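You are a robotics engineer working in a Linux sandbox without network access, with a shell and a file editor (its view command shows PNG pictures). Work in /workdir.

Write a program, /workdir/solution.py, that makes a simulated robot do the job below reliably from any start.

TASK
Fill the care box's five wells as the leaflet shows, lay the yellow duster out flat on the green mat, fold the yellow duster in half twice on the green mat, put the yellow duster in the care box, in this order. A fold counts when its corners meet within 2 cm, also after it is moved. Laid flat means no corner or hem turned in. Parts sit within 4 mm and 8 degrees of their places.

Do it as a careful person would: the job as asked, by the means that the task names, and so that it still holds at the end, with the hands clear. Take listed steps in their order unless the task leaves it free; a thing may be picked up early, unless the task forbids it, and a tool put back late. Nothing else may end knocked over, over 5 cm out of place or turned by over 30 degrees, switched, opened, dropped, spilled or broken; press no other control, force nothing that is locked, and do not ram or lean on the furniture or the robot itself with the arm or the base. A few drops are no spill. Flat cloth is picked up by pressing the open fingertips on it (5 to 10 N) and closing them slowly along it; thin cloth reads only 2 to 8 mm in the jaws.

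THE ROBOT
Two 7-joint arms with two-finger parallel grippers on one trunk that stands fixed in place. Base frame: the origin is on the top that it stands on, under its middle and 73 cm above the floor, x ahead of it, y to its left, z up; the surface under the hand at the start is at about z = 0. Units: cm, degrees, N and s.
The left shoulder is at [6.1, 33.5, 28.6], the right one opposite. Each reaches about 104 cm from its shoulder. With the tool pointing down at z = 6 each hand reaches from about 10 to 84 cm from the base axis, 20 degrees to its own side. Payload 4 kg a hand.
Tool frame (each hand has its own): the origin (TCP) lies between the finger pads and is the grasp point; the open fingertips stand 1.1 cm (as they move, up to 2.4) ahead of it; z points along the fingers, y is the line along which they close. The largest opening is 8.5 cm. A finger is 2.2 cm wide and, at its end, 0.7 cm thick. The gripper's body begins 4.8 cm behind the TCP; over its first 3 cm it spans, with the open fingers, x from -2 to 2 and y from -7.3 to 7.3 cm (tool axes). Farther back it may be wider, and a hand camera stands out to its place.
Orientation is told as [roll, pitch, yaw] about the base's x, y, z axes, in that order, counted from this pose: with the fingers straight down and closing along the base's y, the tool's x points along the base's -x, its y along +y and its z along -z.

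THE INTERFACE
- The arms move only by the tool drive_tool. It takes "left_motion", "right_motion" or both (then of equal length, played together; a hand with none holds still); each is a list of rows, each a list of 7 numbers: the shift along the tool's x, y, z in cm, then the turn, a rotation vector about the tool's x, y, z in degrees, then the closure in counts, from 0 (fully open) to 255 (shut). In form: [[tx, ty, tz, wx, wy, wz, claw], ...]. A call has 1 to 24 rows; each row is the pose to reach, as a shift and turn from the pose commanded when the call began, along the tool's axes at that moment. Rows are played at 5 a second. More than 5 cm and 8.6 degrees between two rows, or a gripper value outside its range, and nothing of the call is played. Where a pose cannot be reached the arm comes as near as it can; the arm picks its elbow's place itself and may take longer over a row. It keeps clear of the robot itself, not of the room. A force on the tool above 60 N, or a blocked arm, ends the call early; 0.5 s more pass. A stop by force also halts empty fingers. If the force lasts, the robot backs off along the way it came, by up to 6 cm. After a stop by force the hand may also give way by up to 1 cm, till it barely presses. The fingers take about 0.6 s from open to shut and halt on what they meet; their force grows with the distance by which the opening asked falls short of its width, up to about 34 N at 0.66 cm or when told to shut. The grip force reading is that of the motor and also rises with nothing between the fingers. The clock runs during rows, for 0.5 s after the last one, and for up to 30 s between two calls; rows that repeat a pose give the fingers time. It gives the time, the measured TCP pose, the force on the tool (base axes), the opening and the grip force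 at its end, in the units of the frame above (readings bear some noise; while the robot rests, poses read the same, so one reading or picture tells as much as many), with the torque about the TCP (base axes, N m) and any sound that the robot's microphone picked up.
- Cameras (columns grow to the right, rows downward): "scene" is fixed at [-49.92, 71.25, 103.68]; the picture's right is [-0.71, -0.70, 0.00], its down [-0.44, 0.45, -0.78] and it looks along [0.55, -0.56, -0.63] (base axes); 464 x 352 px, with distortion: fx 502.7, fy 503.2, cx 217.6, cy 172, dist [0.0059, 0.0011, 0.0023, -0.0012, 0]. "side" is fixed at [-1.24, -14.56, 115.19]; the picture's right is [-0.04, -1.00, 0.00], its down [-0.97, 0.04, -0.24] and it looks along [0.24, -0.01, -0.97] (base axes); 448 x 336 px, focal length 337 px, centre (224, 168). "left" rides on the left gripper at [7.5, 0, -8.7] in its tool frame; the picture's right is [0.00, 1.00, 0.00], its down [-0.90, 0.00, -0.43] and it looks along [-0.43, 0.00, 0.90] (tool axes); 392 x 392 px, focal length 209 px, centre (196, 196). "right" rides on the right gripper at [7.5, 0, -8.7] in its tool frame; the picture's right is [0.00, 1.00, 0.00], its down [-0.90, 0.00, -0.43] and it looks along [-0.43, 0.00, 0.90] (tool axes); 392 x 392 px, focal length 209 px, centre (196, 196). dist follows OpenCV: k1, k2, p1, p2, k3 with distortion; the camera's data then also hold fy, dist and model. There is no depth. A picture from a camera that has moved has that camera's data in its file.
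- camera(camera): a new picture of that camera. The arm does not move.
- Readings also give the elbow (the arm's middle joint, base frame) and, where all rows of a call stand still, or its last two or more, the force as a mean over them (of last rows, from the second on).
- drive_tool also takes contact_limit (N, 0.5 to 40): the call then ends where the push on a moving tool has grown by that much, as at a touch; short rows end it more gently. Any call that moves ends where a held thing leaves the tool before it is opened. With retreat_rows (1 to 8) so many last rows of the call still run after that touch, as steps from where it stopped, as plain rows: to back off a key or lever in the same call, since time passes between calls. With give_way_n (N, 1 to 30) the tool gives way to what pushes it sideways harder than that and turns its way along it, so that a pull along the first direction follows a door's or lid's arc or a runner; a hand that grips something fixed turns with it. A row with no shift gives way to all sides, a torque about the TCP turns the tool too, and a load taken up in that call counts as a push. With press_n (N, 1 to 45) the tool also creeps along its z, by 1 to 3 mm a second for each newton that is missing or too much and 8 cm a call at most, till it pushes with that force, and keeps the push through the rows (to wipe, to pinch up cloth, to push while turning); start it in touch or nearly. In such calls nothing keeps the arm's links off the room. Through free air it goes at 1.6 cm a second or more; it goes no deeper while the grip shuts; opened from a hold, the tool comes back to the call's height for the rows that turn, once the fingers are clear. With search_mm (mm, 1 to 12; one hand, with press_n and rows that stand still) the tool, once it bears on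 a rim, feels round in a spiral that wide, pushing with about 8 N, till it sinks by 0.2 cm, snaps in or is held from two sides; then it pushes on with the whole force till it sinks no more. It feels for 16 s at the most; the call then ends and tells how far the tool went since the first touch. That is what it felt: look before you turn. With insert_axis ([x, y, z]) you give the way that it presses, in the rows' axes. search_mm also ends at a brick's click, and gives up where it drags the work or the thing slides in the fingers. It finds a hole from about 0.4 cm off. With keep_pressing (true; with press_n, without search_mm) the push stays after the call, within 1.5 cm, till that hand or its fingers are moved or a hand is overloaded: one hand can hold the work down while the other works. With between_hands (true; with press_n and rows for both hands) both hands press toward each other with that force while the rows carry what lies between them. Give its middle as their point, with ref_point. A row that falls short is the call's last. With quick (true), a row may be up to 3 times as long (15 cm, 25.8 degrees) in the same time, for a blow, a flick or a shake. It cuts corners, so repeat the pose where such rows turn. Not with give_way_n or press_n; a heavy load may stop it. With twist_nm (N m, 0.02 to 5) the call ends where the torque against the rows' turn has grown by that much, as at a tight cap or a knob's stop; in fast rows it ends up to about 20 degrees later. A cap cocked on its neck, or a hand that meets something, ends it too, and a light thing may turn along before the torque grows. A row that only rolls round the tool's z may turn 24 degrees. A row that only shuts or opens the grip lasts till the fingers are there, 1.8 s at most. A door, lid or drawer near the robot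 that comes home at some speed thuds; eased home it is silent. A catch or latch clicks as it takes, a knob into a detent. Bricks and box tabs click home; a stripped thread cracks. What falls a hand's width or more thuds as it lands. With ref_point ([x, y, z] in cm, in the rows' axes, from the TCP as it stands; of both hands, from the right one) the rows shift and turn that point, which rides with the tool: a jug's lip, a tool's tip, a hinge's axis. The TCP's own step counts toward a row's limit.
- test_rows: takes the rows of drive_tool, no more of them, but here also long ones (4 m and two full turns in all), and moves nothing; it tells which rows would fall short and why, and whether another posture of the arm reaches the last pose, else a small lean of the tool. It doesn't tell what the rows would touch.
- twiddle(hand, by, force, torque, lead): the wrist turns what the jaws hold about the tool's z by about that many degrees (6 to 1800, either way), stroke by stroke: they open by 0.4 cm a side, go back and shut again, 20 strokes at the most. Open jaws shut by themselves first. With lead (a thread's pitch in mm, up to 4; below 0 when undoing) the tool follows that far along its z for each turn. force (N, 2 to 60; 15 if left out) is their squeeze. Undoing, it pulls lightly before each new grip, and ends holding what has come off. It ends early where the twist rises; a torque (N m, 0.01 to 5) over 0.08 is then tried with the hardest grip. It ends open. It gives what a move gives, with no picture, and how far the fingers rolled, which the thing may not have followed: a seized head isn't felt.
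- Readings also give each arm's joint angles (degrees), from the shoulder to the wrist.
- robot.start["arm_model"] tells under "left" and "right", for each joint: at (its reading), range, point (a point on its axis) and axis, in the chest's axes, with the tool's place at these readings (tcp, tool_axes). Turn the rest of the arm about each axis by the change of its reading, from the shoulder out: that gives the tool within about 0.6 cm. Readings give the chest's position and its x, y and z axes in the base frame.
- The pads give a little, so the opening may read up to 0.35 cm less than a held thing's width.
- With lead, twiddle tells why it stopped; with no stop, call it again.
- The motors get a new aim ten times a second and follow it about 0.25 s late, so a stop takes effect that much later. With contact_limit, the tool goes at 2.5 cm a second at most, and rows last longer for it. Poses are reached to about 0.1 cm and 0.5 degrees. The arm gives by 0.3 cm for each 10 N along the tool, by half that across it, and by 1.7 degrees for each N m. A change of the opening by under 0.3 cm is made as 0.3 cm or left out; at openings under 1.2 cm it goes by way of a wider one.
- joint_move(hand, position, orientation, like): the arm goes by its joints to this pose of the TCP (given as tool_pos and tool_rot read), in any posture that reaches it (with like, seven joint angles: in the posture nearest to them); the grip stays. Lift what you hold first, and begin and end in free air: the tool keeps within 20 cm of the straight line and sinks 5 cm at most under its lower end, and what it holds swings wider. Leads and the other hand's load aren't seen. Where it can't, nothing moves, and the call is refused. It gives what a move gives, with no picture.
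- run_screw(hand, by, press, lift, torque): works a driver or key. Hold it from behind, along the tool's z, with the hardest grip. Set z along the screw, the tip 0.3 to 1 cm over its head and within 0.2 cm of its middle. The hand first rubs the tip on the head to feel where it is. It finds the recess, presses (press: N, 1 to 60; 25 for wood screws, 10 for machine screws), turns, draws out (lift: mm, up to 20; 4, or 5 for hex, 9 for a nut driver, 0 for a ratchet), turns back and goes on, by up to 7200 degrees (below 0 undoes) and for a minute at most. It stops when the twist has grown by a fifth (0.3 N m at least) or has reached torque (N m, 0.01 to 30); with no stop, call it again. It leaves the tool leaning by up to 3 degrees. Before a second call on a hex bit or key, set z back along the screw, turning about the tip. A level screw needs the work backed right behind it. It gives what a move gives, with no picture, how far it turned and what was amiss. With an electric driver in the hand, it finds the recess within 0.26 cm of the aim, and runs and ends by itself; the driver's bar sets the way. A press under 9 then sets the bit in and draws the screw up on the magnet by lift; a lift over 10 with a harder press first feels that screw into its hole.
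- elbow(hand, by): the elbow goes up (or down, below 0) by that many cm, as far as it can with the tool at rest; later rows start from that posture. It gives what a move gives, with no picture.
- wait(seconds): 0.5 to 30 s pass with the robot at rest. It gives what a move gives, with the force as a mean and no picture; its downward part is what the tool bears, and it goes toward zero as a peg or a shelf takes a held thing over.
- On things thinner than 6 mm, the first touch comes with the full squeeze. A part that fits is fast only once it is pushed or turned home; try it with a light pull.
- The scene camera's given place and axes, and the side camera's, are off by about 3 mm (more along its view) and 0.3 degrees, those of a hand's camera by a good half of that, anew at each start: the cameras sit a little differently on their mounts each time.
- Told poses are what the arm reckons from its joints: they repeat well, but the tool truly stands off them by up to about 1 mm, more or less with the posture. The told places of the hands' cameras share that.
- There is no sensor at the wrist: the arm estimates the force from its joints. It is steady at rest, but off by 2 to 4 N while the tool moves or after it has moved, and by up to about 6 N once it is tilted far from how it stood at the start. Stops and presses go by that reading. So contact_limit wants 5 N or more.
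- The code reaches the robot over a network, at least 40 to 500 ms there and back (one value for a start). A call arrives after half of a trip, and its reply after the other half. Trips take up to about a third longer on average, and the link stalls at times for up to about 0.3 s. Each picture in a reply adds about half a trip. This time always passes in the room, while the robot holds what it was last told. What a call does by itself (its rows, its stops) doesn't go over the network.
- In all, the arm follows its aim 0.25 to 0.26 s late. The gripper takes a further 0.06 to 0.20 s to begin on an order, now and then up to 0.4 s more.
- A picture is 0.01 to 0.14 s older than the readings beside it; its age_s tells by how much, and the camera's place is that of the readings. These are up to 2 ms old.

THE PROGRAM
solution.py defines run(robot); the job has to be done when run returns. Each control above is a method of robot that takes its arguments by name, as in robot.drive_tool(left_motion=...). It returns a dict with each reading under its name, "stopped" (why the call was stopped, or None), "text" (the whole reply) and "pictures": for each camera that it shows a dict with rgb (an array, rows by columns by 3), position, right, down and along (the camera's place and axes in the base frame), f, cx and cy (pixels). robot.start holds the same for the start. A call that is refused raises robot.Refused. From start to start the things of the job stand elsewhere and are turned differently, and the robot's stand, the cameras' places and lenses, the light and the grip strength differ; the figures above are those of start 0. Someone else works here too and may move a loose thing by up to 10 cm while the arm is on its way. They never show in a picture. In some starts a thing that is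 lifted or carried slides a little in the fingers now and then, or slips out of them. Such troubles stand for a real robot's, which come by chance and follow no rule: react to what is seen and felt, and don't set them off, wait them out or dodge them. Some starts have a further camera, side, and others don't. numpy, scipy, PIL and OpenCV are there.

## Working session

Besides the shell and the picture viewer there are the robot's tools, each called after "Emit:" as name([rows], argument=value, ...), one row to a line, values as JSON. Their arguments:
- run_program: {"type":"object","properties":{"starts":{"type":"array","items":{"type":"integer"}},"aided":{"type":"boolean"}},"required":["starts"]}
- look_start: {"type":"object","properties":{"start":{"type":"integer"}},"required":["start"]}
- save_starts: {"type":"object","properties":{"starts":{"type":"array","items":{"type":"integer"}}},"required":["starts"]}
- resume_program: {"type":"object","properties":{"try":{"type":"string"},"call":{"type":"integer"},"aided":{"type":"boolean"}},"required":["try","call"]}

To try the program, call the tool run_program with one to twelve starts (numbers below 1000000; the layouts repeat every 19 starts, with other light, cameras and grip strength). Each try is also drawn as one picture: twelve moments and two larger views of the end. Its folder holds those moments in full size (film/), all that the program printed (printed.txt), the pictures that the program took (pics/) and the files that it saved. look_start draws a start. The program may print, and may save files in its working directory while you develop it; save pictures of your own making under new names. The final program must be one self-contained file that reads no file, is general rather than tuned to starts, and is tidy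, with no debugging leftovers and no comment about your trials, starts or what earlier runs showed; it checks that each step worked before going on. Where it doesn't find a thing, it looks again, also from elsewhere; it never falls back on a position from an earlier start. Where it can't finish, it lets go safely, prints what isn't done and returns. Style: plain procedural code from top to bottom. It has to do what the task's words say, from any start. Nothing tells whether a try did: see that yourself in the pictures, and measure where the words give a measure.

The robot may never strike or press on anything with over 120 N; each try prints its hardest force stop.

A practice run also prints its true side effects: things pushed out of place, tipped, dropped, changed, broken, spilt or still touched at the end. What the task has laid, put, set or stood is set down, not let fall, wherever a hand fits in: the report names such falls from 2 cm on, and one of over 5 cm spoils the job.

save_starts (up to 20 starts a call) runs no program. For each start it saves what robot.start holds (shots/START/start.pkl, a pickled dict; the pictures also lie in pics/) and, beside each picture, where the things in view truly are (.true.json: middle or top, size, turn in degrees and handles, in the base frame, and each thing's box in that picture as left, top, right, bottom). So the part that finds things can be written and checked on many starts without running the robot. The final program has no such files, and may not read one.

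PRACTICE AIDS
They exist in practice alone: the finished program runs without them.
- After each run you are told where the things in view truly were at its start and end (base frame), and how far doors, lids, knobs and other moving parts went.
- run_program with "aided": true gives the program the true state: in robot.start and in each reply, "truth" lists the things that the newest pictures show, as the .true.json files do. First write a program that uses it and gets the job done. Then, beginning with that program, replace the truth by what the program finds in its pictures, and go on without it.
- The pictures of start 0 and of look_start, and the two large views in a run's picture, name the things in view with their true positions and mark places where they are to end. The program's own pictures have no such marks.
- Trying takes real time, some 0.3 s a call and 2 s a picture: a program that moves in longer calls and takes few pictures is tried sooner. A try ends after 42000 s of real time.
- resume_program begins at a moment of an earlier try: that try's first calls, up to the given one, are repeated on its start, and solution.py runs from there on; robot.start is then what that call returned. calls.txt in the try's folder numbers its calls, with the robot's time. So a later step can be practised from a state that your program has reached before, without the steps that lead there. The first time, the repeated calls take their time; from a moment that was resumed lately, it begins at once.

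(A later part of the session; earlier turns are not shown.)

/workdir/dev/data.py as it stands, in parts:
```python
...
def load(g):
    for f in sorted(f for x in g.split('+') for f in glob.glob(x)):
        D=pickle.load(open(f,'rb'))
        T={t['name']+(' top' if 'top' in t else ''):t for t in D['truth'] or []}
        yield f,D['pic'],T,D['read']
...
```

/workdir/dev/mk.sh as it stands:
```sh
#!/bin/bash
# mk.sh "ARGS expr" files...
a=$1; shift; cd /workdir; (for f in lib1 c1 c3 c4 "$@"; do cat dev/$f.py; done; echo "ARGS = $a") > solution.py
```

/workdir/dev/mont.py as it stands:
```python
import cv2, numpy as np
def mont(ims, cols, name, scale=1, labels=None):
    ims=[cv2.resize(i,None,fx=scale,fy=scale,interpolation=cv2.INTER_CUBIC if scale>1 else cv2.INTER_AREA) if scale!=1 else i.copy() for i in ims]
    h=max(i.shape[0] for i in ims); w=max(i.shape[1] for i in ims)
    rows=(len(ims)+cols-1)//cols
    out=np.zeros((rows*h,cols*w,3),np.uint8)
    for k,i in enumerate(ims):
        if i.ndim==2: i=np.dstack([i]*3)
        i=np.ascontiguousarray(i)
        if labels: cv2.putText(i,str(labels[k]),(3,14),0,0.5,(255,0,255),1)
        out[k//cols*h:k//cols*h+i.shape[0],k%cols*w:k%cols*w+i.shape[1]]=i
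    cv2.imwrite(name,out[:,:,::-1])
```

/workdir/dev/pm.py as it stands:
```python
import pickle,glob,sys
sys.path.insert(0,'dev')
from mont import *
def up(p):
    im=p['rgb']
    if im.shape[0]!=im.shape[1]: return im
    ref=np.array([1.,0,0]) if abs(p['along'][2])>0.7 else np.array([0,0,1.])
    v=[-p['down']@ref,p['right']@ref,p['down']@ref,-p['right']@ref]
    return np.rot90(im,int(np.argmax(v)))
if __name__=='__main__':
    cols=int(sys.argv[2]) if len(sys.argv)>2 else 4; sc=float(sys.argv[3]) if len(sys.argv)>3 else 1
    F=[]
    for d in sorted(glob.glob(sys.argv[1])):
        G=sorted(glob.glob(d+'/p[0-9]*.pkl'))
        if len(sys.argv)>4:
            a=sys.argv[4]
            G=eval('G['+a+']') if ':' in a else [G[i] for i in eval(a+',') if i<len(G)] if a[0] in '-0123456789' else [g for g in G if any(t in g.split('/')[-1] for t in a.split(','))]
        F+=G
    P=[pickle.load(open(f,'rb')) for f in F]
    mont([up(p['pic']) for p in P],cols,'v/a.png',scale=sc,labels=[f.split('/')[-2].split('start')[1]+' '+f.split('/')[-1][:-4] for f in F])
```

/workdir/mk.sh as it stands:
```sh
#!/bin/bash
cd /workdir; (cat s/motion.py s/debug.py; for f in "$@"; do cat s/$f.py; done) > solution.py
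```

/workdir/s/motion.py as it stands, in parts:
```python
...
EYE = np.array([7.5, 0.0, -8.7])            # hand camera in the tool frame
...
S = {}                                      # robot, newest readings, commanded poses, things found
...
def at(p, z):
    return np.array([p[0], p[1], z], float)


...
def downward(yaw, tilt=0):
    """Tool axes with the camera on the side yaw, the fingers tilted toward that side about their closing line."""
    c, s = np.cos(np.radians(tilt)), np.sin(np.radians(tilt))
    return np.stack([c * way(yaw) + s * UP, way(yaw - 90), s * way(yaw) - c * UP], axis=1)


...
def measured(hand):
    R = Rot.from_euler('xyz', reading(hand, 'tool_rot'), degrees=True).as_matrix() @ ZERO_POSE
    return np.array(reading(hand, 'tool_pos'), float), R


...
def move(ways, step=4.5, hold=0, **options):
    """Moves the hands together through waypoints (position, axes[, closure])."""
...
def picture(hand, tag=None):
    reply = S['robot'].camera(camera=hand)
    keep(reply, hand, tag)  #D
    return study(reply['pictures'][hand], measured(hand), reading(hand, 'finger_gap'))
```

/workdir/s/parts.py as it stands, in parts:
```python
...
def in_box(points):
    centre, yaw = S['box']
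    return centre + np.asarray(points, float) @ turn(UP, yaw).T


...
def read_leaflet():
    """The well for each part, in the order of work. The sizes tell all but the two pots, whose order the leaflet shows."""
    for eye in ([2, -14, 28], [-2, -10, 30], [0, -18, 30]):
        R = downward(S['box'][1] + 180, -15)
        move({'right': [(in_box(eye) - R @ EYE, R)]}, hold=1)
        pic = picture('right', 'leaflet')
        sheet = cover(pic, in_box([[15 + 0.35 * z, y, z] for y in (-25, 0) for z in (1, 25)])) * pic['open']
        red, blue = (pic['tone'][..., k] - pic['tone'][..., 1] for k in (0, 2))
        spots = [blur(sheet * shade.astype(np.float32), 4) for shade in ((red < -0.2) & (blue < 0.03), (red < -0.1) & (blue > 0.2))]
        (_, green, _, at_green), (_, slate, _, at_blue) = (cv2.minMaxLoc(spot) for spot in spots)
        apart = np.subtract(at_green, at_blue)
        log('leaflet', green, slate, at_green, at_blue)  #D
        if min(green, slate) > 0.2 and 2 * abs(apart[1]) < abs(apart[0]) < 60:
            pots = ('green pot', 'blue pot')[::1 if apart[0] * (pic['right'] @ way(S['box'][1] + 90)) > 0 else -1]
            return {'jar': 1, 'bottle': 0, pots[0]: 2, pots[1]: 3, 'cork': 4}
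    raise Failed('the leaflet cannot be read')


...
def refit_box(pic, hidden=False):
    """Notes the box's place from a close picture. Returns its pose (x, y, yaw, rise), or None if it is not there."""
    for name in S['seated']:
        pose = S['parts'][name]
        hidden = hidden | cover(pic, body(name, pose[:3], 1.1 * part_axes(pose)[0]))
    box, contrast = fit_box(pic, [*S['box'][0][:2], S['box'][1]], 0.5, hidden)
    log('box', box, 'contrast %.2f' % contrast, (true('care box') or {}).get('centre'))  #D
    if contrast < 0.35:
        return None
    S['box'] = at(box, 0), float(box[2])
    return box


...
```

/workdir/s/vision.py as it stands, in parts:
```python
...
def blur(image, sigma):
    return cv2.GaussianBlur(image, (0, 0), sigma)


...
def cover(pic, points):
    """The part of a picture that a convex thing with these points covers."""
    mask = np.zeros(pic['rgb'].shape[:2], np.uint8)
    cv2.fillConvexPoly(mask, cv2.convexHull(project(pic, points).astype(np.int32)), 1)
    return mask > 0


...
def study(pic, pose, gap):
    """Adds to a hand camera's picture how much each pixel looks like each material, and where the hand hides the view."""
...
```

```bash
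cd /workdir; cut -c1-190 runs/021_start12/log.txt
```

```text
[  4.7|  10|5] leaflet 0.1263173520565033 0.6363312602043152 (157, 303) (135, 300)
[  6.0|  14|7] leaflet 0.2531556189060211 0.6107323169708252 (133, 301) (113, 298)
[ 24.9|  53|14] found jar [20.81 -2.88  2.4   0.    0.    0.  ] ([20.8, -3.0, 2.4], 146.0, 0) [56.95  0.65]
[ 24.9|  53|14] found bottle [ 14.31 -23.38   5.3    0.     0.     0.  ] ([14.4, -23.6, 5.3], 76.0, 0) [56.95  0.65]
[ 24.9|  53|14] found green pot [ 7.62 13.69  2.8   0.    0.    0.  ] ([7.4, 13.9, 2.8], -128.0, 0) [56.95  0.65]
[ 24.9|  53|14] found blue pot [ 7.   -7.19  2.8   0.    0.    0.  ] ([7.0, -7.4, 2.8], -159.0, 0) [56.95  0.65]
[ 24.9|  53|14] found cork [ 14.38 -11.38   3.5  126.     0.     0.  ] ([14.4, -11.4, 3.5], -142.0, 0) [56.95  0.65]
[ 32.1|  65|18] PLAN jar right 1 cost 2 tilt 0 w 4.8 [20.81 -2.88  5.5 ] 60 15 [25.52 -0.79 11.3 ]
[ 37.0|  73|22] found jar [21.06 -2.81  2.4   0.    0.    0.  ] ([20.8, -3.0, 2.4], 146.0, 0) [33.13  0.85]
[ 43.0|  83|25] gripped right [21.06, -2.77, 5.48] F [0.1, -2.1, 0.7] gap 4.79 gf 34.9 q [ 53  31 -14 126  16  25 -19]
[ 46.3|  92|28] box [41.25 -3.51  0.04 -0.09] contrast 0.87 [41.0, -3.5, 1.8]
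[ 46.3|  92|28] held [0.24 0.1  0.   0.4 ]
[ 48.1|  96|29] probe [0. 0. 0.] [0.11 0.1  4.4 ]
[ 51.9| 104|30] SHORT [('right', array([31.32,  0.65,  5.8 ]), array([31.41,  0.63,  6.29]))] ["right joints allow a turn about the tool's z of: [200.0, -270.0]", "stopped in row 15 (right h
[ 51.9| 104|30] sunk 2.21 [-0.3, -0.9, 1.5]
[ 53.8| 111|33] PLAN bottle right 0 cost 37 tilt -30 w 3.6 [ 14.74 -22.95   6.79] 45 -105 [22.83 -8.91 13.84]
[ 57.9| 117|37] found bottle [ 14.62 -23.44   5.3    0.     0.     0.  ] ([14.4, -23.6, 5.3], 76.0, 0) [42.31  0.87]
[ 66.3| 131|41] gripped right [15.09, -23.01, 6.76] F [-1.3, -0.3, 2.5] gap 3.43 gf 35.4 q [ 38  33 -10 136   6  42  -9]
[ 72.7| 148|44] box [40.97 -3.47  0.22 -0.17] contrast 0.88 [41.0, -3.5, 1.8]
[ 72.7| 148|44] held [-0.04  0.07 -0.01 -4.  ]
[ 76.9| 157|47] probe [0. 0. 0.] [0.11 0.3  6.9 ]
[ 80.1| 166|48] SHORT [('right', array([30.78,  5.25,  7.13]), array([30.75,  5.25,  8.11]))] ["right joints allow a turn about the tool's z of: [110.0, -360.0]", "stopped in row 13 (right h
[ 80.1| 166|48] sunk 1.72 [-0.9, -1.3, 1.1]
[ 88.0| 180|51] ASKEW right [24.1, -69.92, 32.32] F [0.0, -1.2, 0.4] gap 8.51 gf 0.1 q [-19  21  64  89 -19  82  24]
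[ 92.7| 190|55] PLAN green pot left 2 cost 26 tilt -20 w 3.4 [ 7.83 13.33  5.83] -60 -60 [17.75  2.62 11.63]
[ 98.1| 200|59] found green pot [ 7.31 13.94  2.8   0.    0.    0.  ] ([7.4, 13.9, 2.8], -128.0, 0) [28.38  0.84]
[106.3| 215|64] gripped left [7.46, 13.64, 5.9] F [-0.6, -0.9, 2.7] gap 3.4 gf 34.8 q [ 67  30 -12 134  -1  35 -18]
[112.3| 231|68] box [40.69 -3.1   0.09 -0.4 ] contrast 0.83 [41.0, -3.5, 1.8]
[112.3| 231|68] held [0.15 0.04 0.   0.  ]
[115.3| 239|70] probe [0. 0. 0.] [-0.09  0.2   4.7 ]
[119.0| 250|71] SHORT [('left', array([30.89, -4.8 ,  6.13]), array([30.94, -4.8 ,  6.71]))] ["left joints allow a turn about the tool's z of: [220.0, -220.0]", "stopped in row 15 (left hand
[119.0| 250|71] sunk 2.12 [-1.2, -1.9, -0.7]
[121.2| 258|74] PLAN blue pot left 3 cost 20 tilt 0 w 3.4 [ 7.   -7.19  5.6 ] -75 -45 [ 17.36 -21.62  11.4 ]
[125.0| 265|78] found blue pot [ 6.81 -7.31  2.8   0.    0.    0.  ] ([7.0, -7.4, 2.8], -159.0, 0) [19.62  0.84]
[132.0| 281|82] gripped left [6.81, -7.34, 5.64] F [-1.1, -1.2, 1.3] gap 3.37 gf 34.4 q [ 80  35 -12 114  13  32 -26]
[139.8| 307|87] box [40.69 -3.3   0.19 -0.46] contrast 0.87 [41.0, -3.5, 1.8]
[139.8| 307|87] held [0.15 0.06 0.   0.4 ]
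[143.9| 319|90] probe [0. 0. 0.] [-0.09  0.1   4.8 ]
[147.6| 331|91] SHORT [('left', array([30.72, -9.09,  5.9 ]), array([30.73, -9.12,  6.43]))] ["left joints allow a turn about the tool's z of: [240.0, -210.0]", "stopped in row 15 (left hand
[147.6| 331|91] sunk 2.17 [-0.7, -0.5, 1.6]
[153.9| 346|96] PLAN cork right 4 cost 17 tilt -10 w 4.5 [ 14.54 -11.25   6.91] 36 90 [ 22.52 -11.15  13.96]
[160.9| 361|100] found cork [ 14.75 -11.38   3.5  130.     0.     0.  ] ([14.4, -11.4, 3.5], -142.0, 0) [45.8   0.89]
[169.2| 381|105] gripped right [14.9, -11.29, 6.95] F [1.2, 0.0, 1.4] gap 4.49 gf 33.9 q [ 35  30 -36 134  24  32 -50]
[174.2| 398|109] box [41.13 -3.08  0.36  0.16] contrast 0.87 [41.0, -3.5, 1.8]
[174.2| 398|109] held [-0.03  0.16 -0.01  0.2 ]
[178.3| 411|112] probe [0. 0. 0.] [0.01 0.1  5.4 ]
[181.7| 422|113] SHORT [('right', array([ 30.94, -12.8 ,   7.22]), array([ 30.93, -12.82,   7.75]))] ["right joints allow a turn about the tool's z of: [300.0, -200.0]", "stopped in row 14 (
[181.7| 422|113] sunk 2.17 [-0.2, -2.7, 2.7]
[187.0| 435|117] box [41.29 -3.55  0.08  0.01] contrast 0.94 [41.0, -3.5, 1.8]
[187.0| 435|117] seat jar [26.95 14.01] [31.43 40.25]
[187.0| 435|117] seat cork [30.6  15.88] [35.93 51.21]
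[187.0| 435|117] seat bottle [19.13 -5.25] [24.46 32.81]
[187.0| 435|117] seat blue pot [14.77  2.81] [18.57 24.44]
[187.0| 435|117] seat green pot [15.3  5.4] [17.98 23.45]
[187.0| 435|117] DONE
```

```bash
cd /workdir; python3 dev/pm.py 'runs/021_start1[0-7]' 4 0.9 p05_leaflet
```

```text
(no output)
```

View /workdir/v/a.png

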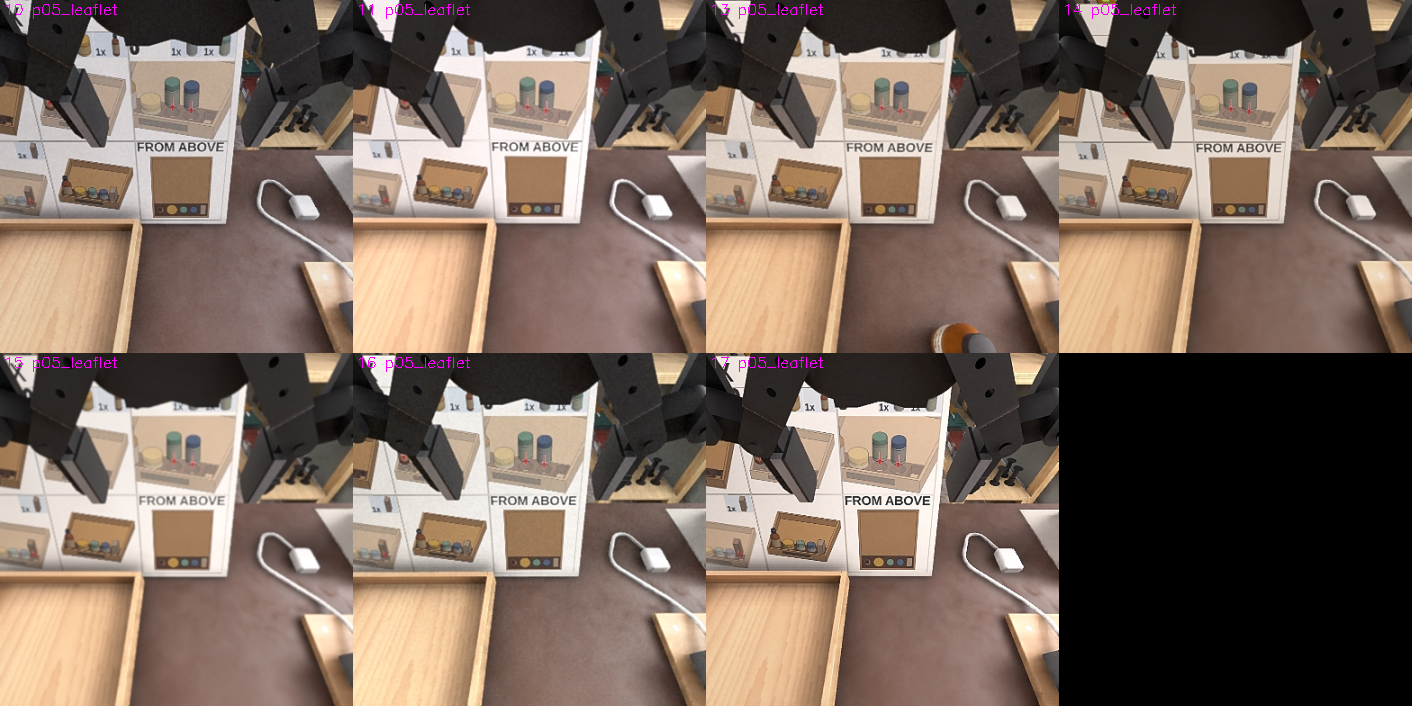

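```bash
cd /workdir; cat > dev/t5.py <<'E'
import pickle,glob,sys,re
exec(open('s/motion.py').read()); exec(open('s/vision.py').read()); exec(open('s/places.py').read()); exec(open('s/models.py').read()); exec(open('s/parts.py').read())
for f in sorted(glob.glob('runs/02[01]_start*/p0[345]_leaflet.pkl')):
    d=pickle.load(open(f,'rb')); S['last']=d['read']
    st=int(f.split('start')[1].split('/')[0])
    import json
    tr=[t for t in d['truth'] if t['name']=='care box']
    if not tr: print('nobox',f); continue
    S['box']=(at(tr[0]['centre'],0),0.)
    pic=study(d['pic'],measured('right'),8.5)
    sheet = cover(pic, in_box([[15 + 0.35 * z, y, z] for y in (-25, 0) for z in (1, 25)])) & (pic['open']>0)
    tone=pic['tone']
    paper=np.median(tone[sheet & (tone[...,1]>np.percentile(tone[sheet][:,1],70))],axis=0)
    red,blue=((tone-paper)@np.float32(k) for k in ([1,-1,0],[0,-1,1]))
    spots=[blur(sheet*shade,3) for shade in (-red-np.abs(blue)*1.0, np.minimum(blue,-red*2))]
    (_, green, _, at_green), (_, slate, _, at_blue) = (cv2.minMaxLoc(spot) for spot in spots)
    print(f[5:].split('/')[0],f[-15:-12],'%.2f %.2f'%(green,slate),at_green,at_blue,np.subtract(at_green,at_blue))
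E
python3 dev/t5.py
```

```text
Traceback (most recent call last):
  File "/workdir/dev/t5.py", line 9, in <module>
    S['box']=(at(tr[0]['centre'],0),0.)
                 ~~~~~^^^^^^^^^^
KeyError: 'centre'
```

```bash
cd /workdir; sed -i "s/t\['name'\]=='care box'\]/t['name']=='care box' and 'centre' in t]/" dev/t5.py; python3 dev/t5.py | awk '{printf "%s | ", $0; if(NR%2==0) print ""}'
```

```text
020_start0 p03 0.06 0.17 (161, 303) (137, 301) [24  2] | 020_start1 p03 0.03 0.15 (160, 303) (136, 300) [24  3] | 
020_start10 p03 0.01 0.12 (163, 303) (139, 300) [24  3] | 020_start11 p03 0.01 0.12 (127, 229) (138, 300) [-11 -71] | 
020_start13 p03 0.06 0.17 (162, 304) (138, 301) [24  3] | 020_start15 p03 0.08 0.19 (162, 303) (138, 301) [24  2] | 
020_start17 p03 0.08 0.20 (163, 303) (139, 301) [24  2] | 020_start18 p03 0.01 0.13 (162, 304) (138, 301) [24  3] | 
020_start3 p03 0.05 0.17 (162, 301) (138, 299) [24  2] | 020_start6 p03 0.05 0.17 (161, 304) (137, 302) [24  2] | 
020_start7 p03 0.06 0.17 (163, 304) (139, 302) [24  2] | 020_start9 p03 0.06 0.19 (162, 302) (138, 300) [24  2] | 
021_start0 p03 0.04 0.16 (160, 303) (136, 301) [24  2] | 021_start0 p04 0.04 0.15 (134, 301) (114, 299) [20  2] | 
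021_start0 p05 0.12 0.20 (198, 298) (176, 294) [22  4] | 021_start1 p03 0.03 0.15 (161, 303) (137, 300) [24  3] | 
021_start1 p04 0.06 0.17 (134, 301) (114, 299) [20  2] | 021_start1 p05 0.11 0.21 (198, 298) (177, 294) [21  4] | 
021_start10 p03 0.05 0.17 (163, 303) (138, 301) [25  2] | 021_start10 p04 0.07 0.18 (136, 301) (115, 299) [21  2] | 
021_start10 p05 0.13 0.21 (200, 298) (178, 294) [22  4] | 021_start11 p03 0.02 0.14 (160, 302) (136, 299) [24  3] | 
021_start11 p04 0.02 0.14 (134, 302) (113, 299) [21  3] | 021_start11 p05 0.11 0.20 (198, 298) (176, 294) [22  4] | 
021_start12 p03 0.09 0.20 (159, 302) (135, 300) [24  2] | 021_start12 p04 0.09 0.20 (134, 299) (113, 298) [21  1] | 
021_start13 p03 0.07 0.19 (158, 303) (134, 301) [24  2] | 021_start13 p04 0.08 0.19 (132, 301) (112, 299) [20  2] | 
021_start13 p05 0.11 0.20 (196, 297) (175, 293) [21  4] | 021_start14 p03 0.07 0.18 (164, 302) (140, 300) [24  2] | 
021_start14 p04 0.09 0.19 (137, 301) (116, 300) [21  1] | 021_start14 p05 0.13 0.21 (201, 296) (180, 292) [21  4] | 
021_start15 p03 0.07 0.18 (161, 303) (137, 301) [24  2] | 021_start15 p04 0.08 0.19 (134, 301) (113, 300) [21  1] | 
021_start15 p05 0.11 0.20 (198, 297) (177, 293) [21  4] | 021_start16 p03 0.06 0.18 (162, 302) (138, 300) [24  2] | 
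021_start16 p04 0.07 0.17 (135, 300) (115, 298) [20  2] | 021_start16 p05 0.11 0.20 (200, 296) (179, 293) [21  3] | 
021_start17 p03 0.07 0.20 (160, 303) (137, 301) [23  2] | 021_start17 p04 0.08 0.19 (135, 302) (115, 299) [20  3] | 
021_start17 p05 0.11 0.20 (198, 296) (177, 293) [21  3] | 021_start2 p03 0.02 0.14 (116, 164) (137, 302) [ -21 -138] | 
021_start2 p04 0.07 0.18 (134, 303) (114, 301) [20  2] | 021_start2 p05 0.11 0.20 (198, 299) (177, 295) [21  4] | 
021_start6 p03 0.03 0.15 (159, 303) (135, 300) [24  3] | 021_start6 p04 0.03 0.15 (133, 300) (113, 298) [20  2] | 
021_start6 p05 0.11 0.20 (197, 298) (176, 294) [21  4] | 
```

```bash
cd /workdir; python3 - <<'E'
s=open('s/parts.py').read()
a=s.index("    for eye in ([2, -14, 28], [-2, -10, 30], [0, -18, 30]):")
b=s.index("        (_, green, _, at_green)")
s=s[:a]+'''    for eye in ([0, -18, 30], [-2, -10, 30], [2, -20, 27]):
        R = downward(S['box'][1] + 180, -15)
        move({'right': [(in_box(eye) - R @ EYE, R)]}, hold=1)
        pic = picture('right', 'leaflet')
        sheet = cover(pic, in_box([[15 + 0.35 * z, y, z] for y in (-25, 0) for z in (1, 25)])) & (pic['open'] > 0)
        tone = pic['tone']
        paper = np.median(tone[sheet & (tone[..., 1] >= np.percentile(tone[sheet][:, 1], 70))], axis=0)
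        red, blue = ((tone - paper) @ np.float32(tint) for tint in ([1, -1, 0], [0, -1, 1]))
        spots = [blur(sheet * shade, 3) for shade in (-red - np.abs(blue), np.minimum(blue, -2 * red))]
'''+s[b:]
s=s.replace("if min(green, slate) > 0.2 and","if min(green, slate) > 0.04 and")
open('s/parts.py','w').write(s)
E
./mk.sh vision places models parts x2; grep -v -e PLAN -e found -e gripped runs/021_start16/log.txt | cut -c1-130 | tail -32
```

```text
[118.4| 248|74] sunk 2.07 [1.1, 1.6, -0.1]
[139.6| 303|90] box [ 41.02 -13.6    0.15   0.18] contrast 0.78 [40.9, -13.5, 1.8]
[139.6| 303|90] held [-0.06  0.22 -0.04  0.  ]
[142.4| 311|92] probe [0. 0. 0.] [-0.09  0.    4.9 ]
[146.1| 320|93] SHORT [('right', array([ 30.82, -19.07,   6.1 ]), array([ 30.83, -19.08,   6.53]))] ["right joints allow a turn ab
[146.1| 320|93] sunk 2.27 [0.5, 0.9, -1.0]
[168.7| 376|108] SHORT [('left', array([ 30.94, -23.01,  14.03]), array([ 20.94, -18.58,  14.23]))] ["left joints allow a turn abo
[168.7| 376|108] LOST cork
[195.3| 444|131] box [ 40.6  -13.43   0.66  -0.06] contrast 0.95 [40.9, -13.5, 1.8]
[195.3| 444|131] held [-0.09  0.22 -0.2  -0.8 ]
[199.1| 455|134] probe [0. 0. 0.] [ 0.01 -0.3   5.6 ]
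[201.1| 461|135] SHORT [('left', array([ 30.8 , -22.89,   7.48]), array([ 30.78, -22.86,   9.87]))] ["left joints allow a turn abo
[201.1| 461|135] sunk 0.31 [-1.3, -1.0, 0.1]
[203.0| 466|137] probe [ 0.   -0.15  0.  ] [ 0.01 -0.4   5.6 ]
[205.0| 472|138] SHORT [('left', array([ 30.8 , -23.04,   7.48]), array([ 30.78, -23.09,  10.09]))] ["left joints allow a turn abo
[205.0| 472|138] sunk 0.09 [-1.2, -0.7, 0.7]
[206.9| 477|140] probe [ 0.13 -0.07  0.  ] [ 0.11 -0.2   5.6 ]
[208.8| 482|141] SHORT [('left', array([ 30.93, -22.96,   7.48]), array([ 30.93, -22.93,  10.  ]))] ["left joints allow a turn abo
[208.8| 482|141] sunk 0.18 [-1.1, 0.3, 0.8]
[210.7| 487|143] probe [0.13 0.08 0.  ] [ 0.11 -0.1   5.6 ]
[212.7| 494|144] SHORT [('left', array([ 30.93, -22.81,   7.48]), array([ 30.88, -22.83,   9.86]))] ["left joints allow a turn abo
[212.7| 494|144] sunk 0.32 [-1.3, -0.9, 0.1]
[214.6| 500|146] probe [-0.    0.15  0.  ] [0.01 0.   5.6 ]
[218.4| 511|147] SHORT [('left', array([ 30.8 , -22.74,   7.48]), array([ 30.81, -22.73,   7.89]))] ["left joints allow a turn abo
[218.4| 511|147] sunk 2.29 [-1.6, 0.2, 1.8]
[228.3| 535|153] box [ 40.79 -13.71   0.13   0.04] contrast 0.93 [40.9, -13.5, 1.8]
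[228.3| 535|153] seat blue pot [13.59  2.75] [18.59 24.48]
[228.3| 535|153] seat cork [31.85 18.91] [35.67 49.89]
[228.3| 535|153] seat bottle [18.81 -6.61] [24.85 33.18]
[228.3| 535|153] seat green pot [14.59  5.3 ] [18.03 23.54]
[228.3| 535|153] seat jar [28.43 16.64] [31.59 40.53]
[228.3| 535|153] DONE
```

Emit:
run_program(starts=[0,1,2,6,10,11,13,14,15,17,4,8], aided=true)

```text
start 0: the program ran to its end; ended at 397 s after 210 calls; force stops 0; side effects: none; picture: runs/022_start0/film.png
truly, at the start (base frame, cm): oak oil bottle middle [14.6, -15.5, 5.3], turned 42.0 degrees; beeswax jar middle [5.4, -23.9, 2.4], turned 27.0 degrees; green touch-up pot middle [17.6, -32.7, 2.8], turned -34.0 degrees; blue touch-up pot middle [14.8, -26.2, 2.8], turned -96.0 degrees; cork block middle [22.6, -16.7, 3.5], turned 106.0 degrees; yellow duster middle [39.3, 41.0, 1.8], its own corners [[46.7, 43.2, 0.1], [38.9, 39.1, 1.3], [25.6, 41.4, 0.1], [42.0, 50.7, 0.1]], 30% lying open; green mat top [39.5, 8.5, 0.2], turned -90.0 degrees; care box top [44.1, -28.5, 0.8], turned -90.0 degrees; care leaflet middle [65.4, -34.0, 13.3], turned -90.0 degrees; care box middle [41.0, -28.5, 1.8], turned -90.0 degrees
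truly, at the end (base frame, cm): oak oil bottle middle [31.0, -19.3, 6.1], turned 57.0 degrees; beeswax jar middle [31.0, -24.5, 3.2], turned -44.0 degrees; green touch-up pot middle [30.9, -29.7, 3.6], turned -95.0 degrees; blue touch-up pot middle [30.8, -34.3, 3.6], turned -52.0 degrees; cork block middle [31.0, -38.3, 4.3], turned -90.0 degrees; yellow duster middle [39.3, 41.0, 1.8], its own corners [[46.7, 43.2, 0.1], [38.9, 39.1, 1.3], [25.6, 41.4, 0.1], [42.0, 50.7, 0.1]], 30% lying open; green mat top [39.5, 8.5, 0.2], turned -90.0 degrees; care box top [44.1, -28.5, 0.8], turned -90.0 degrees; care box middle [41.0, -28.5, 1.8], turned -90.0 degrees; care leaflet middle [65.4, -34.0, 13.3], turned -90.0 degrees

start 1: the program ran to its end; ended at 201 s after 120 calls; force stops 0; side effects: none; picture: runs/022_start1/film.png
truly, at the start (base frame, cm): oak oil bottle middle [6.6, -23.9, 5.3], turned -45.0 degrees; beeswax jar middle [13.6, -23.2, 2.4], turned -16.0 degrees; green touch-up pot middle [10.3, -12.3, 2.8], turned -127.0 degrees; blue touch-up pot middle [21.2, -28.5, 2.8], turned -79.0 degrees; cork block middle [22.1, -17.3, 3.5], turned -139.0 degrees; yellow duster middle [32.5, 42.0, 1.8], its own corners [[41.5, 45.8, 0.1], [32.3, 39.0, 0.1], [19.2, 40.4, 0.1], [35.4, 51.7, 0.1]], 33% lying open; green mat top [39.5, 13.5, 0.2], turned -90.0 degrees; care box top [44.1, -23.5, 0.8], turned -90.0 degrees; care box middle [41.0, -23.5, 1.8], turned -90.0 degrees; care leaflet middle [65.4, -29.0, 13.3], turned -90.0 degrees
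truly, at the end (base frame, cm): oak oil bottle middle [30.9, -14.3, 6.1], turned -16.0 degrees; beeswax jar middle [31.1, -19.4, 3.2], turned -61.0 degrees; green touch-up pot middle [30.9, -24.7, 3.6], turned 110.0 degrees; blue touch-up pot middle [30.9, -29.0, 3.6], turned -125.0 degrees; cork block middle [31.0, -33.3, 4.3], turned -90.0 degrees; yellow duster middle [32.5, 42.0, 1.8], its own corners [[41.5, 45.8, 0.1], [32.3, 39.0, 0.1], [19.2, 40.4, 0.1], [35.4, 51.7, 0.1]], 33% lying open; green mat top [39.5, 13.5, 0.2], turned -90.0 degrees; care box top [44.1, -23.5, 0.8], turned -90.0 degrees; care box middle [41.0, -23.5, 1.8], turned -90.0 degrees; care leaflet middle [65.4, -29.0, 13.3], turned -90.0 degrees

start 2: the program ran to its end; ended at 190 s after 115 calls; force stops 0; side effects: none; picture: runs/022_start2/film.png
truly, at the start (base frame, cm): oak oil bottle middle [4.2, -15.2, 5.3], turned 3.0 degrees; beeswax jar middle [20.5, -6.7, 2.4], turned -96.0 degrees; green touch-up pot middle [11.3, 6.7, 2.8], turned -121.0 degrees; blue touch-up pot middle [10.2, -4.6, 2.8], turned 34.0 degrees; cork block middle [19.7, -15.2, 3.5], turned -5.0 degrees; yellow duster middle [36.1, 59.7, 1.5], its own corners [[44.3, 60.2, 0.1], [35.4, 55.1, 0.1], [23.4, 60.8, 0.1], [39.6, 67.0, -4.5]], 32% lying open; green mat top [39.5, 23.5, 0.2], turned -90.0 degrees; care box top [44.1, -13.5, 0.8], turned -90.0 degrees; care box middle [41.0, -13.5, 1.8], turned -90.0 degrees; care leaflet middle [65.4, -19.0, 13.3], turned -90.0 degrees
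truly, at the end (base frame, cm): oak oil bottle middle [30.9, -4.2, 6.1], turned 34.0 degrees; beeswax jar middle [30.8, -9.5, 3.2], turned -142.0 degrees; green touch-up pot middle [30.9, -14.6, 3.6], turned -166.0 degrees; blue touch-up pot middle [30.8, -19.3, 3.6], turned 93.0 degrees; cork block middle [30.9, -23.3, 4.3], turned 90.0 degrees; yellow duster middle [36.1, 59.7, 1.5], its own corners [[44.3, 60.2, 0.1], [35.4, 55.1, 0.1], [23.4, 60.8, 0.1], [39.6, 67.0, -4.5]], 32% lying open; green mat top [39.5, 23.5, 0.2], turned -90.0 degrees; care box top [44.1, -13.5, 0.8], turned -90.0 degrees; care box middle [41.0, -13.5, 1.8], turned -90.0 degrees; care leaflet middle [65.4, -19.0, 13.3], turned -90.0 degrees

start 6: the program ran to its end; ended at 369 s after 181 calls; force stops 0; side effects: none; picture: runs/022_start6/film.png
truly, at the start (base frame, cm): oak oil bottle middle [22.8, -27.4, 5.3], turned -136.0 degrees; beeswax jar middle [5.6, -11.6, 2.4], turned 79.0 degrees; green touch-up pot middle [1.1, -20.2, 2.8], turned 138.0 degrees; blue touch-up pot middle [39.3, -42.7, 2.8], turned 47.0 degrees; cork block middle [9.5, 2.5, 3.5], turned -35.0 degrees; yellow duster middle [27.6, 51.5, 1.4], its own corners [[35.0, 56.0, 0.1], [27.0, 50.6, 0.4], [15.2, 47.2, 0.1], [29.0, 56.9, -5.9]], 30% lying open; green mat top [39.5, 13.5, 0.2], turned -90.0 degrees; care box top [44.1, -23.5, 0.8], turned -90.0 degrees; care box middle [41.0, -23.5, 1.8], turned -90.0 degrees; care leaflet middle [65.4, -29.0, 13.3], turned -90.0 degrees
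truly, at the end (base frame, cm): oak oil bottle middle [30.9, -14.4, 6.1], turned -74.0 degrees; beeswax jar middle [30.9, -19.5, 3.2], turned 34.0 degrees; green touch-up pot middle [30.8, -24.6, 3.6], turned -71.0 degrees; blue touch-up pot middle [30.9, -29.4, 3.6], turned 161.0 degrees; cork block middle [30.9, -33.4, 4.3], turned -90.0 degrees; yellow duster middle [27.6, 51.5, 1.4], its own corners [[35.0, 56.0, 0.1], [27.0, 50.6, 0.4], [15.2, 47.2, 0.1], [29.0, 56.9, -5.9]], 30% lying open; green mat top [39.5, 13.5, 0.2], turned -90.0 degrees; care box top [44.1, -23.5, 0.8], turned -90.0 degrees; care box middle [41.0, -23.5, 1.8], turned -90.0 degrees; care leaflet middle [65.4, -29.0, 13.3], turned -90.0 degrees

start 10: the program ran to its end; ended at 221 s after 134 calls; force stops 0; side effects: none; picture: runs/022_start10/film.png
truly, at the start (base frame, cm): oak oil bottle middle [21.7, -25.6, 5.3], turned 153.0 degrees; beeswax jar middle [1.4, 11.4, 2.4], turned 41.0 degrees; green touch-up pot middle [10.1, 10.2, 2.8], turned 60.0 degrees; blue touch-up pot middle [6.2, -9.4, 2.8], turned -155.0 degrees; cork block middle [17.7, 5.9, 3.5], turned 155.0 degrees; yellow duster middle [37.9, 67.2, 1.8], its own corners [[43.8, 71.5, 0.1], [37.8, 66.5, 0.3], [25.7, 63.7, 0.1], [36.2, 77.9, -0.3]], 31% lying open; green mat top [39.5, 33.5, 0.2], turned -90.0 degrees; care box top [44.1, -3.5, 0.8], turned -90.0 degrees; care box middle [41.0, -3.5, 1.8], turned -90.0 degrees; care leaflet middle [65.4, -9.0, 13.3], turned -90.0 degrees
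truly, at the end (base frame, cm): oak oil bottle middle [30.8, 5.7, 6.1], turned -161.0 degrees; beeswax jar middle [30.9, 0.4, 3.2], turned -3.0 degrees; green touch-up pot middle [30.8, -4.8, 3.6], turned 74.0 degrees; blue touch-up pot middle [30.9, -9.1, 3.6], turned 176.0 degrees; cork block middle [30.8, -13.3, 4.3], turned 90.0 degrees; yellow duster middle [37.9, 67.2, 1.8], its own corners [[43.8, 71.5, 0.1], [37.8, 66.5, 0.3], [25.7, 63.7, 0.1], [36.2, 77.9, -0.3]], 31% lying open; green mat top [39.5, 33.5, 0.2], turned -90.0 degrees; care box top [44.1, -3.5, 0.8], turned -90.0 degrees; care box middle [41.0, -3.5, 1.8], turned -90.0 degrees; care leaflet middle [65.4, -9.0, 13.3], turned -90.0 degrees

start 11: the program ran to its end; ended at 209 s after 138 calls; force stops 0; side effects: none; picture: runs/022_start11/film.png
truly, at the start (base frame, cm): oak oil bottle middle [16.0, -5.3, 5.3], turned 88.0 degrees; beeswax jar middle [9.0, -7.3, 2.4], turned 81.0 degrees; green touch-up pot middle [15.5, -23.0, 2.8], turned 50.0 degrees; blue touch-up pot middle [4.2, 10.0, 2.8], turned -114.0 degrees; cork block middle [7.8, -17.2, 3.5], turned 1.0 degrees; yellow duster middle [21.0, 59.2, 1.7], its own corners [[29.1, 60.4, 0.1], [20.1, 58.9, 0.1], [8.2, 60.8, 0.1], [24.6, 69.7, 0.1]], 31% lying open; green mat top [34.5, 28.5, 0.2], turned -90.0 degrees; care box top [39.1, -8.5, 0.8], turned -90.0 degrees; care box middle [36.0, -8.5, 1.8], turned -90.0 degrees; care leaflet middle [60.4, -14.0, 13.3], turned -90.0 degrees
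truly, at the end (base frame, cm): oak oil bottle middle [25.9, 0.6, 6.1], turned 72.0 degrees; beeswax jar middle [25.9, -4.6, 3.2], turned -155.0 degrees; green touch-up pot middle [25.8, -9.6, 3.6], turned -54.0 degrees; blue touch-up pot middle [25.8, -14.2, 3.6], turned -158.0 degrees; cork block middle [26.0, -18.3, 4.3], turned -90.0 degrees; yellow duster middle [21.0, 59.2, 1.7], its own corners [[29.1, 60.4, 0.1], [20.1, 58.9, 0.1], [8.2, 60.8, 0.1], [24.6, 69.7, 0.1]], 31% lying open; green mat top [34.5, 28.5, 0.2], turned -90.0 degrees; care box top [39.1, -8.5, 0.8], turned -90.0 degrees; care box middle [36.0, -8.5, 1.8], turned -90.0 degrees; care leaflet middle [60.4, -14.0, 13.3], turned -90.0 degrees

start 13: the program ran to its end; ended at 203 s after 140 calls; force stops 0; side effects: none; picture: runs/022_start13/film.png
truly, at the start (base frame, cm): oak oil bottle middle [35.3, -44.0, 5.3], turned -168.0 degrees; beeswax jar middle [4.9, -15.7, 2.4], turned -130.0 degrees; green touch-up pot middle [17.3, -11.8, 2.8], turned 87.0 degrees; blue touch-up pot middle [0.1, -23.7, 2.8], turned 130.0 degrees; cork block middle [17.7, -23.7, 3.5], turned 18.0 degrees; yellow duster middle [29.3, 51.0, 1.7], its own corners [[36.3, 57.5, 0.1], [29.7, 48.1, 0.1], [17.6, 46.9, 0.1], [28.9, 61.1, 0.1]], 31% lying open; green mat top [34.5, 18.5, 0.2], turned -90.0 degrees; care box top [39.1, -18.5, 0.8], turned -90.0 degrees; care leaflet middle [60.4, -24.0, 13.3], turned -90.0 degrees; care box middle [36.0, -18.5, 1.8], turned -90.0 degrees
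truly, at the end (base frame, cm): oak oil bottle middle [25.9, -9.4, 6.1], turned -92.0 degrees; beeswax jar middle [25.8, -14.6, 3.2], turned -175.0 degrees; green touch-up pot middle [25.9, -19.7, 3.6], turned 89.0 degrees; blue touch-up pot middle [25.8, -24.1, 3.6], turned 11.0 degrees; cork block middle [25.9, -28.2, 4.3], turned 89.0 degrees; yellow duster middle [29.3, 51.0, 1.7], its own corners [[36.3, 57.5, 0.1], [29.7, 48.1, 0.1], [17.6, 46.9, 0.1], [28.9, 61.1, 0.1]], 31% lying open; green mat top [34.5, 18.5, 0.2], turned -90.0 degrees; care box top [39.1, -18.5, 0.8], turned -90.0 degrees; care box middle [36.0, -18.5, 1.8], turned -90.0 degrees; care leaflet middle [60.4, -24.0, 13.3], turned -90.0 degrees

start 14: the program ran to its end; ended at 236 s after 138 calls; force stops 0; side effects: none; picture: runs/022_start14/film.png
truly, at the start (base frame, cm): oak oil bottle middle [12.6, 6.4, 5.3], turned -121.0 degrees; beeswax jar middle [14.8, -5.8, 2.4], turned -123.0 degrees; green touch-up pot middle [19.1, 4.5, 2.8], turned 4.0 degrees; blue touch-up pot middle [29.9, -23.8, 2.8], turned 30.0 degrees; cork block middle [3.4, -11.9, 3.5], turned 131.0 degrees; yellow duster middle [28.9, 66.1, 1.8], its own corners [[37.5, 70.1, 0.1], [31.5, 62.0, 0.1], [17.4, 65.9, 0.1], [32.8, 75.5, 0.4]], 32% lying open; green mat top [39.5, 33.5, 0.2], turned -90.0 degrees; care box top [44.1, -3.5, 0.8], turned -90.0 degrees; care box middle [41.0, -3.5, 1.8], turned -90.0 degrees; care leaflet middle [65.4, -9.0, 13.3], turned -90.0 degrees
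truly, at the end (base frame, cm): oak oil bottle middle [30.9, 5.7, 6.1], turned -132.0 degrees; beeswax jar middle [31.0, 0.6, 3.2], turned -154.0 degrees; green touch-up pot middle [30.8, -4.6, 3.6], turned 4.0 degrees; blue touch-up pot middle [30.8, -9.2, 3.6], turned 76.0 degrees; cork block middle [31.0, -13.3, 4.3], turned 91.0 degrees; yellow duster middle [28.9, 66.1, 1.8], its own corners [[37.5, 70.1, 0.1], [31.5, 62.0, 0.1], [17.4, 65.9, 0.1], [32.8, 75.5, 0.4]], 32% lying open; green mat top [39.5, 33.5, 0.2], turned -90.0 degrees; care box top [44.1, -3.5, 0.8], turned -90.0 degrees; care box middle [41.0, -3.5, 1.8], turned -90.0 degrees; care leaflet middle [65.4, -9.0, 13.3], turned -90.0 degrees

start 15: the program ran to its end; ended at 226 s after 156 calls; force stops 0; side effects: none; picture: runs/022_start15/film.png
truly, at the start (base frame, cm): oak oil bottle middle [33.7, -38.8, 5.3], turned 158.0 degrees; beeswax jar middle [20.3, -3.8, 2.4], turned 140.0 degrees; green touch-up pot middle [13.4, 12.3, 2.8], turned 133.0 degrees; blue touch-up pot middle [19.9, -28.2, 2.8], turned -1.0 degrees; cork block middle [6.0, 7.6, 3.5], turned 9.0 degrees; yellow duster middle [28.3, 57.9, 1.7], its own corners [[37.9, 57.7, 0.1], [27.7, 54.1, 0.5], [15.9, 63.0, 0.1], [36.1, 65.1, 0.1]], 33% lying open; green mat top [39.5, 23.5, 0.2], turned -90.0 degrees; care box top [44.1, -13.5, 0.8], turned -90.0 degrees; care box middle [41.0, -13.5, 1.8], turned -90.0 degrees; care leaflet middle [65.4, -19.0, 13.3], turned -90.0 degrees
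truly, at the end (base frame, cm): oak oil bottle middle [30.8, -4.4, 6.1], turned -127.0 degrees; beeswax jar middle [30.9, -9.5, 3.2], turned 95.0 degrees; green touch-up pot middle [30.8, -14.6, 3.6], turned 151.0 degrees; blue touch-up pot middle [31.0, -19.1, 3.6], turned -75.0 degrees; cork block middle [30.8, -23.2, 4.3], turned 90.0 degrees; yellow duster middle [28.3, 57.9, 1.7], its own corners [[37.9, 57.7, 0.1], [27.7, 54.1, 0.5], [15.9, 63.0, 0.1], [36.1, 65.1, 0.1]], 33% lying open; green mat top [39.5, 23.5, 0.2], turned -90.0 degrees; care box top [44.1, -13.5, 0.8], turned -90.0 degrees; care box middle [41.0, -13.5, 1.8], turned -90.0 degrees; care leaflet middle [65.4, -19.0, 13.3], turned -90.0 degrees

start 17: the program ran to its end; ended at 147 s after 174 calls; force stops 0; side effects: none; picture: runs/022_start17/film.png
truly, at the start (base frame, cm): oak oil bottle middle [7.0, -8.1, 5.3], turned 6.0 degrees; beeswax jar middle [22.0, -36.8, 2.4], turned -178.0 degrees; green touch-up pot middle [0.6, -24.5, 2.8], turned -6.0 degrees; blue touch-up pot middle [11.0, 6.1, 2.8], turned 116.0 degrees; cork block middle [18.5, -16.0, 3.5], turned -6.0 degrees; yellow duster middle [31.4, 52.7, 1.6], its own corners [[38.8, 55.0, 0.1], [31.0, 49.7, 0.1], [16.8, 51.7, 0.1], [34.5, 62.8, -0.2]], 31% lying open; green mat top [39.5, 18.5, 0.2], turned -90.0 degrees; care box top [44.1, -18.5, 0.8], turned -90.0 degrees; care box middle [41.0, -18.5, 1.8], turned -90.0 degrees; care leaflet middle [65.4, -24.0, 13.3], turned -90.0 degrees
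truly, at the end (base frame, cm): oak oil bottle middle [30.9, -9.3, 6.1], turned 5.0 degrees; beeswax jar middle [31.0, -14.3, 3.2], turned -134.0 degrees; green touch-up pot middle [0.6, -24.5, 2.8], turned -6.0 degrees; blue touch-up pot middle [11.0, 6.1, 2.8], turned 116.0 degrees; cork block middle [18.5, -16.0, 3.5], turned -6.0 degrees; yellow duster middle [31.4, 52.7, 1.6], its own corners [[38.8, 55.0, 0.1], [31.0, 49.7, 0.1], [16.8, 51.7, 0.1], [34.5, 62.8, -0.2]], 31% lying open; green mat top [39.5, 18.5, 0.2], turned -90.0 degrees; care box top [44.1, -18.5, 0.8], turned -90.0 degrees; red supply plug middle [23.6, -66.2, 0.6], turned -102.0 degrees; red supply plug middle [19.4, -66.2, 0.6], turned -82.0 degrees; red supply lead middle [30.2, -69.4, 0.3]; red supply plug middle [28.1, -78.7, 0.6], turned -82.0 degrees; red supply plug middle [32.3, -78.7, 0.6], turned -102.0 degrees; red supply lead middle [21.5, -56.9, 0.3]
FAILED no hand can take the green pot where it is

start 4: the program ran to its end; ended at 479 s after 333 calls; force stops 0; side effects: none; picture: runs/022_start4/film.png
truly, at the start (base frame, cm): oak oil bottle middle [8.3, -6.4, 5.3], turned -131.0 degrees; beeswax jar middle [24.4, -23.1, 2.4], turned 80.0 degrees; green touch-up pot middle [20.0, 1.1, 2.8], turned -134.0 degrees; blue touch-up pot middle [14.3, -14.5, 2.8], turned -64.0 degrees; cork block middle [8.1, 13.3, 3.5], turned -71.0 degrees; yellow duster middle [31.9, 61.7, 1.8], its own corners [[38.9, 64.1, 0.1], [30.9, 62.0, 0.1], [19.3, 60.1, 0.1], [34.8, 71.3, 0.1]], 30% lying open; green mat top [39.5, 33.5, 0.2], turned -90.0 degrees; care box top [44.1, -3.5, 0.8], turned -90.0 degrees; care box middle [41.0, -3.5, 1.8], turned -90.0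 degrees; care leaflet middle [65.4, -9.0, 13.3], turned -90.0 degrees
truly, at the end (base frame, cm): oak oil bottle middle [30.9, 5.7, 6.1], turned -161.0 degrees; beeswax jar middle [31.0, 0.6, 3.2], turned 95.0 degrees; green touch-up pot middle [30.9, -4.6, 3.6], turned -135.0 degrees; blue touch-up pot middle [30.9, -9.2, 3.6], turned 176.0 degrees; cork block middle [31.0, -13.4, 4.3], turned -90.0 degrees; yellow duster middle [31.9, 61.7, 1.8], its own corners [[38.9, 64.1, 0.1], [30.9, 62.0, 0.1], [19.3, 60.1, 0.1], [34.8, 71.3, 0.1]], 30% lying open; green mat top [39.5, 33.5, 0.2], turned -90.0 degrees; care box top [44.1, -3.5, 0.8], turned -90.0 degrees; care box middle [41.0, -3.5, 1.8], turned -90.0 degrees; care leaflet middle [65.4, -9.0, 13.3], turned -90.0 degrees

start 8: the program ran to its end; ended at 303 s after 183 calls; force stops 0; side effects: none; picture: runs/022_start8/film.png
truly, at the start (base frame, cm): oak oil bottle middle [6.7, -11.4, 5.3], turned -142.0 degrees; beeswax jar middle [21.1, -8.2, 2.4], turned 174.0 degrees; green touch-up pot middle [37.5, -34.0, 2.8], turned 168.0 degrees; blue touch-up pot middle [7.4, -18.3, 2.8], turned 38.0 degrees; cork block middle [9.6, 3.9, 3.5], turned -55.0 degrees; yellow duster middle [31.6, 59.4, 1.8], its own corners [[38.8, 63.4, 0.1], [32.6, 56.1, 0.1], [20.1, 58.3, 0.1], [35.5, 66.8, -3.7]], 30% lying open; green mat top [39.5, 23.5, 0.2], turned -90.0 degrees; care box top [44.1, -13.5, 0.8], turned -90.0 degrees; care box middle [41.0, -13.5, 1.8], turned -90.0 degrees; care leaflet middle [65.4, -19.0, 13.3], turned -90.0 degrees
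truly, at the end (base frame, cm): oak oil bottle middle [30.8, -4.3, 6.1], turned -112.0 degrees; beeswax jar middle [30.9, -9.5, 3.2], turned 117.0 degrees; green touch-up pot middle [30.9, -14.8, 3.6], turned -131.0 degrees; blue touch-up pot middle [30.8, -19.2, 3.6], turned -81.0 degrees; cork block middle [31.0, -23.2, 4.3], turned -90.0 degrees; yellow duster middle [31.6, 59.4, 1.8], its own corners [[38.8, 63.4, 0.1], [32.6, 56.1, 0.1], [20.1, 58.3, 0.1], [35.5, 66.8, -3.7]], 30% lying open; green mat top [39.5, 23.5, 0.2], turned -90.0 degrees; care box top [44.1, -13.5, 0.8], turned -90.0 degrees; care box middle [41.0, -13.5, 1.8], turned -90.0 degrees; care leaflet middle [65.4, -19.0, 13.3], turned -90.0 degrees
solution.py:630: RuntimeWarning: invalid value encountered in scalar divide
  S['fit'] = (gain[0], gain[0] / seen[0], [round(f[0], 1) for f in found])  #D
```

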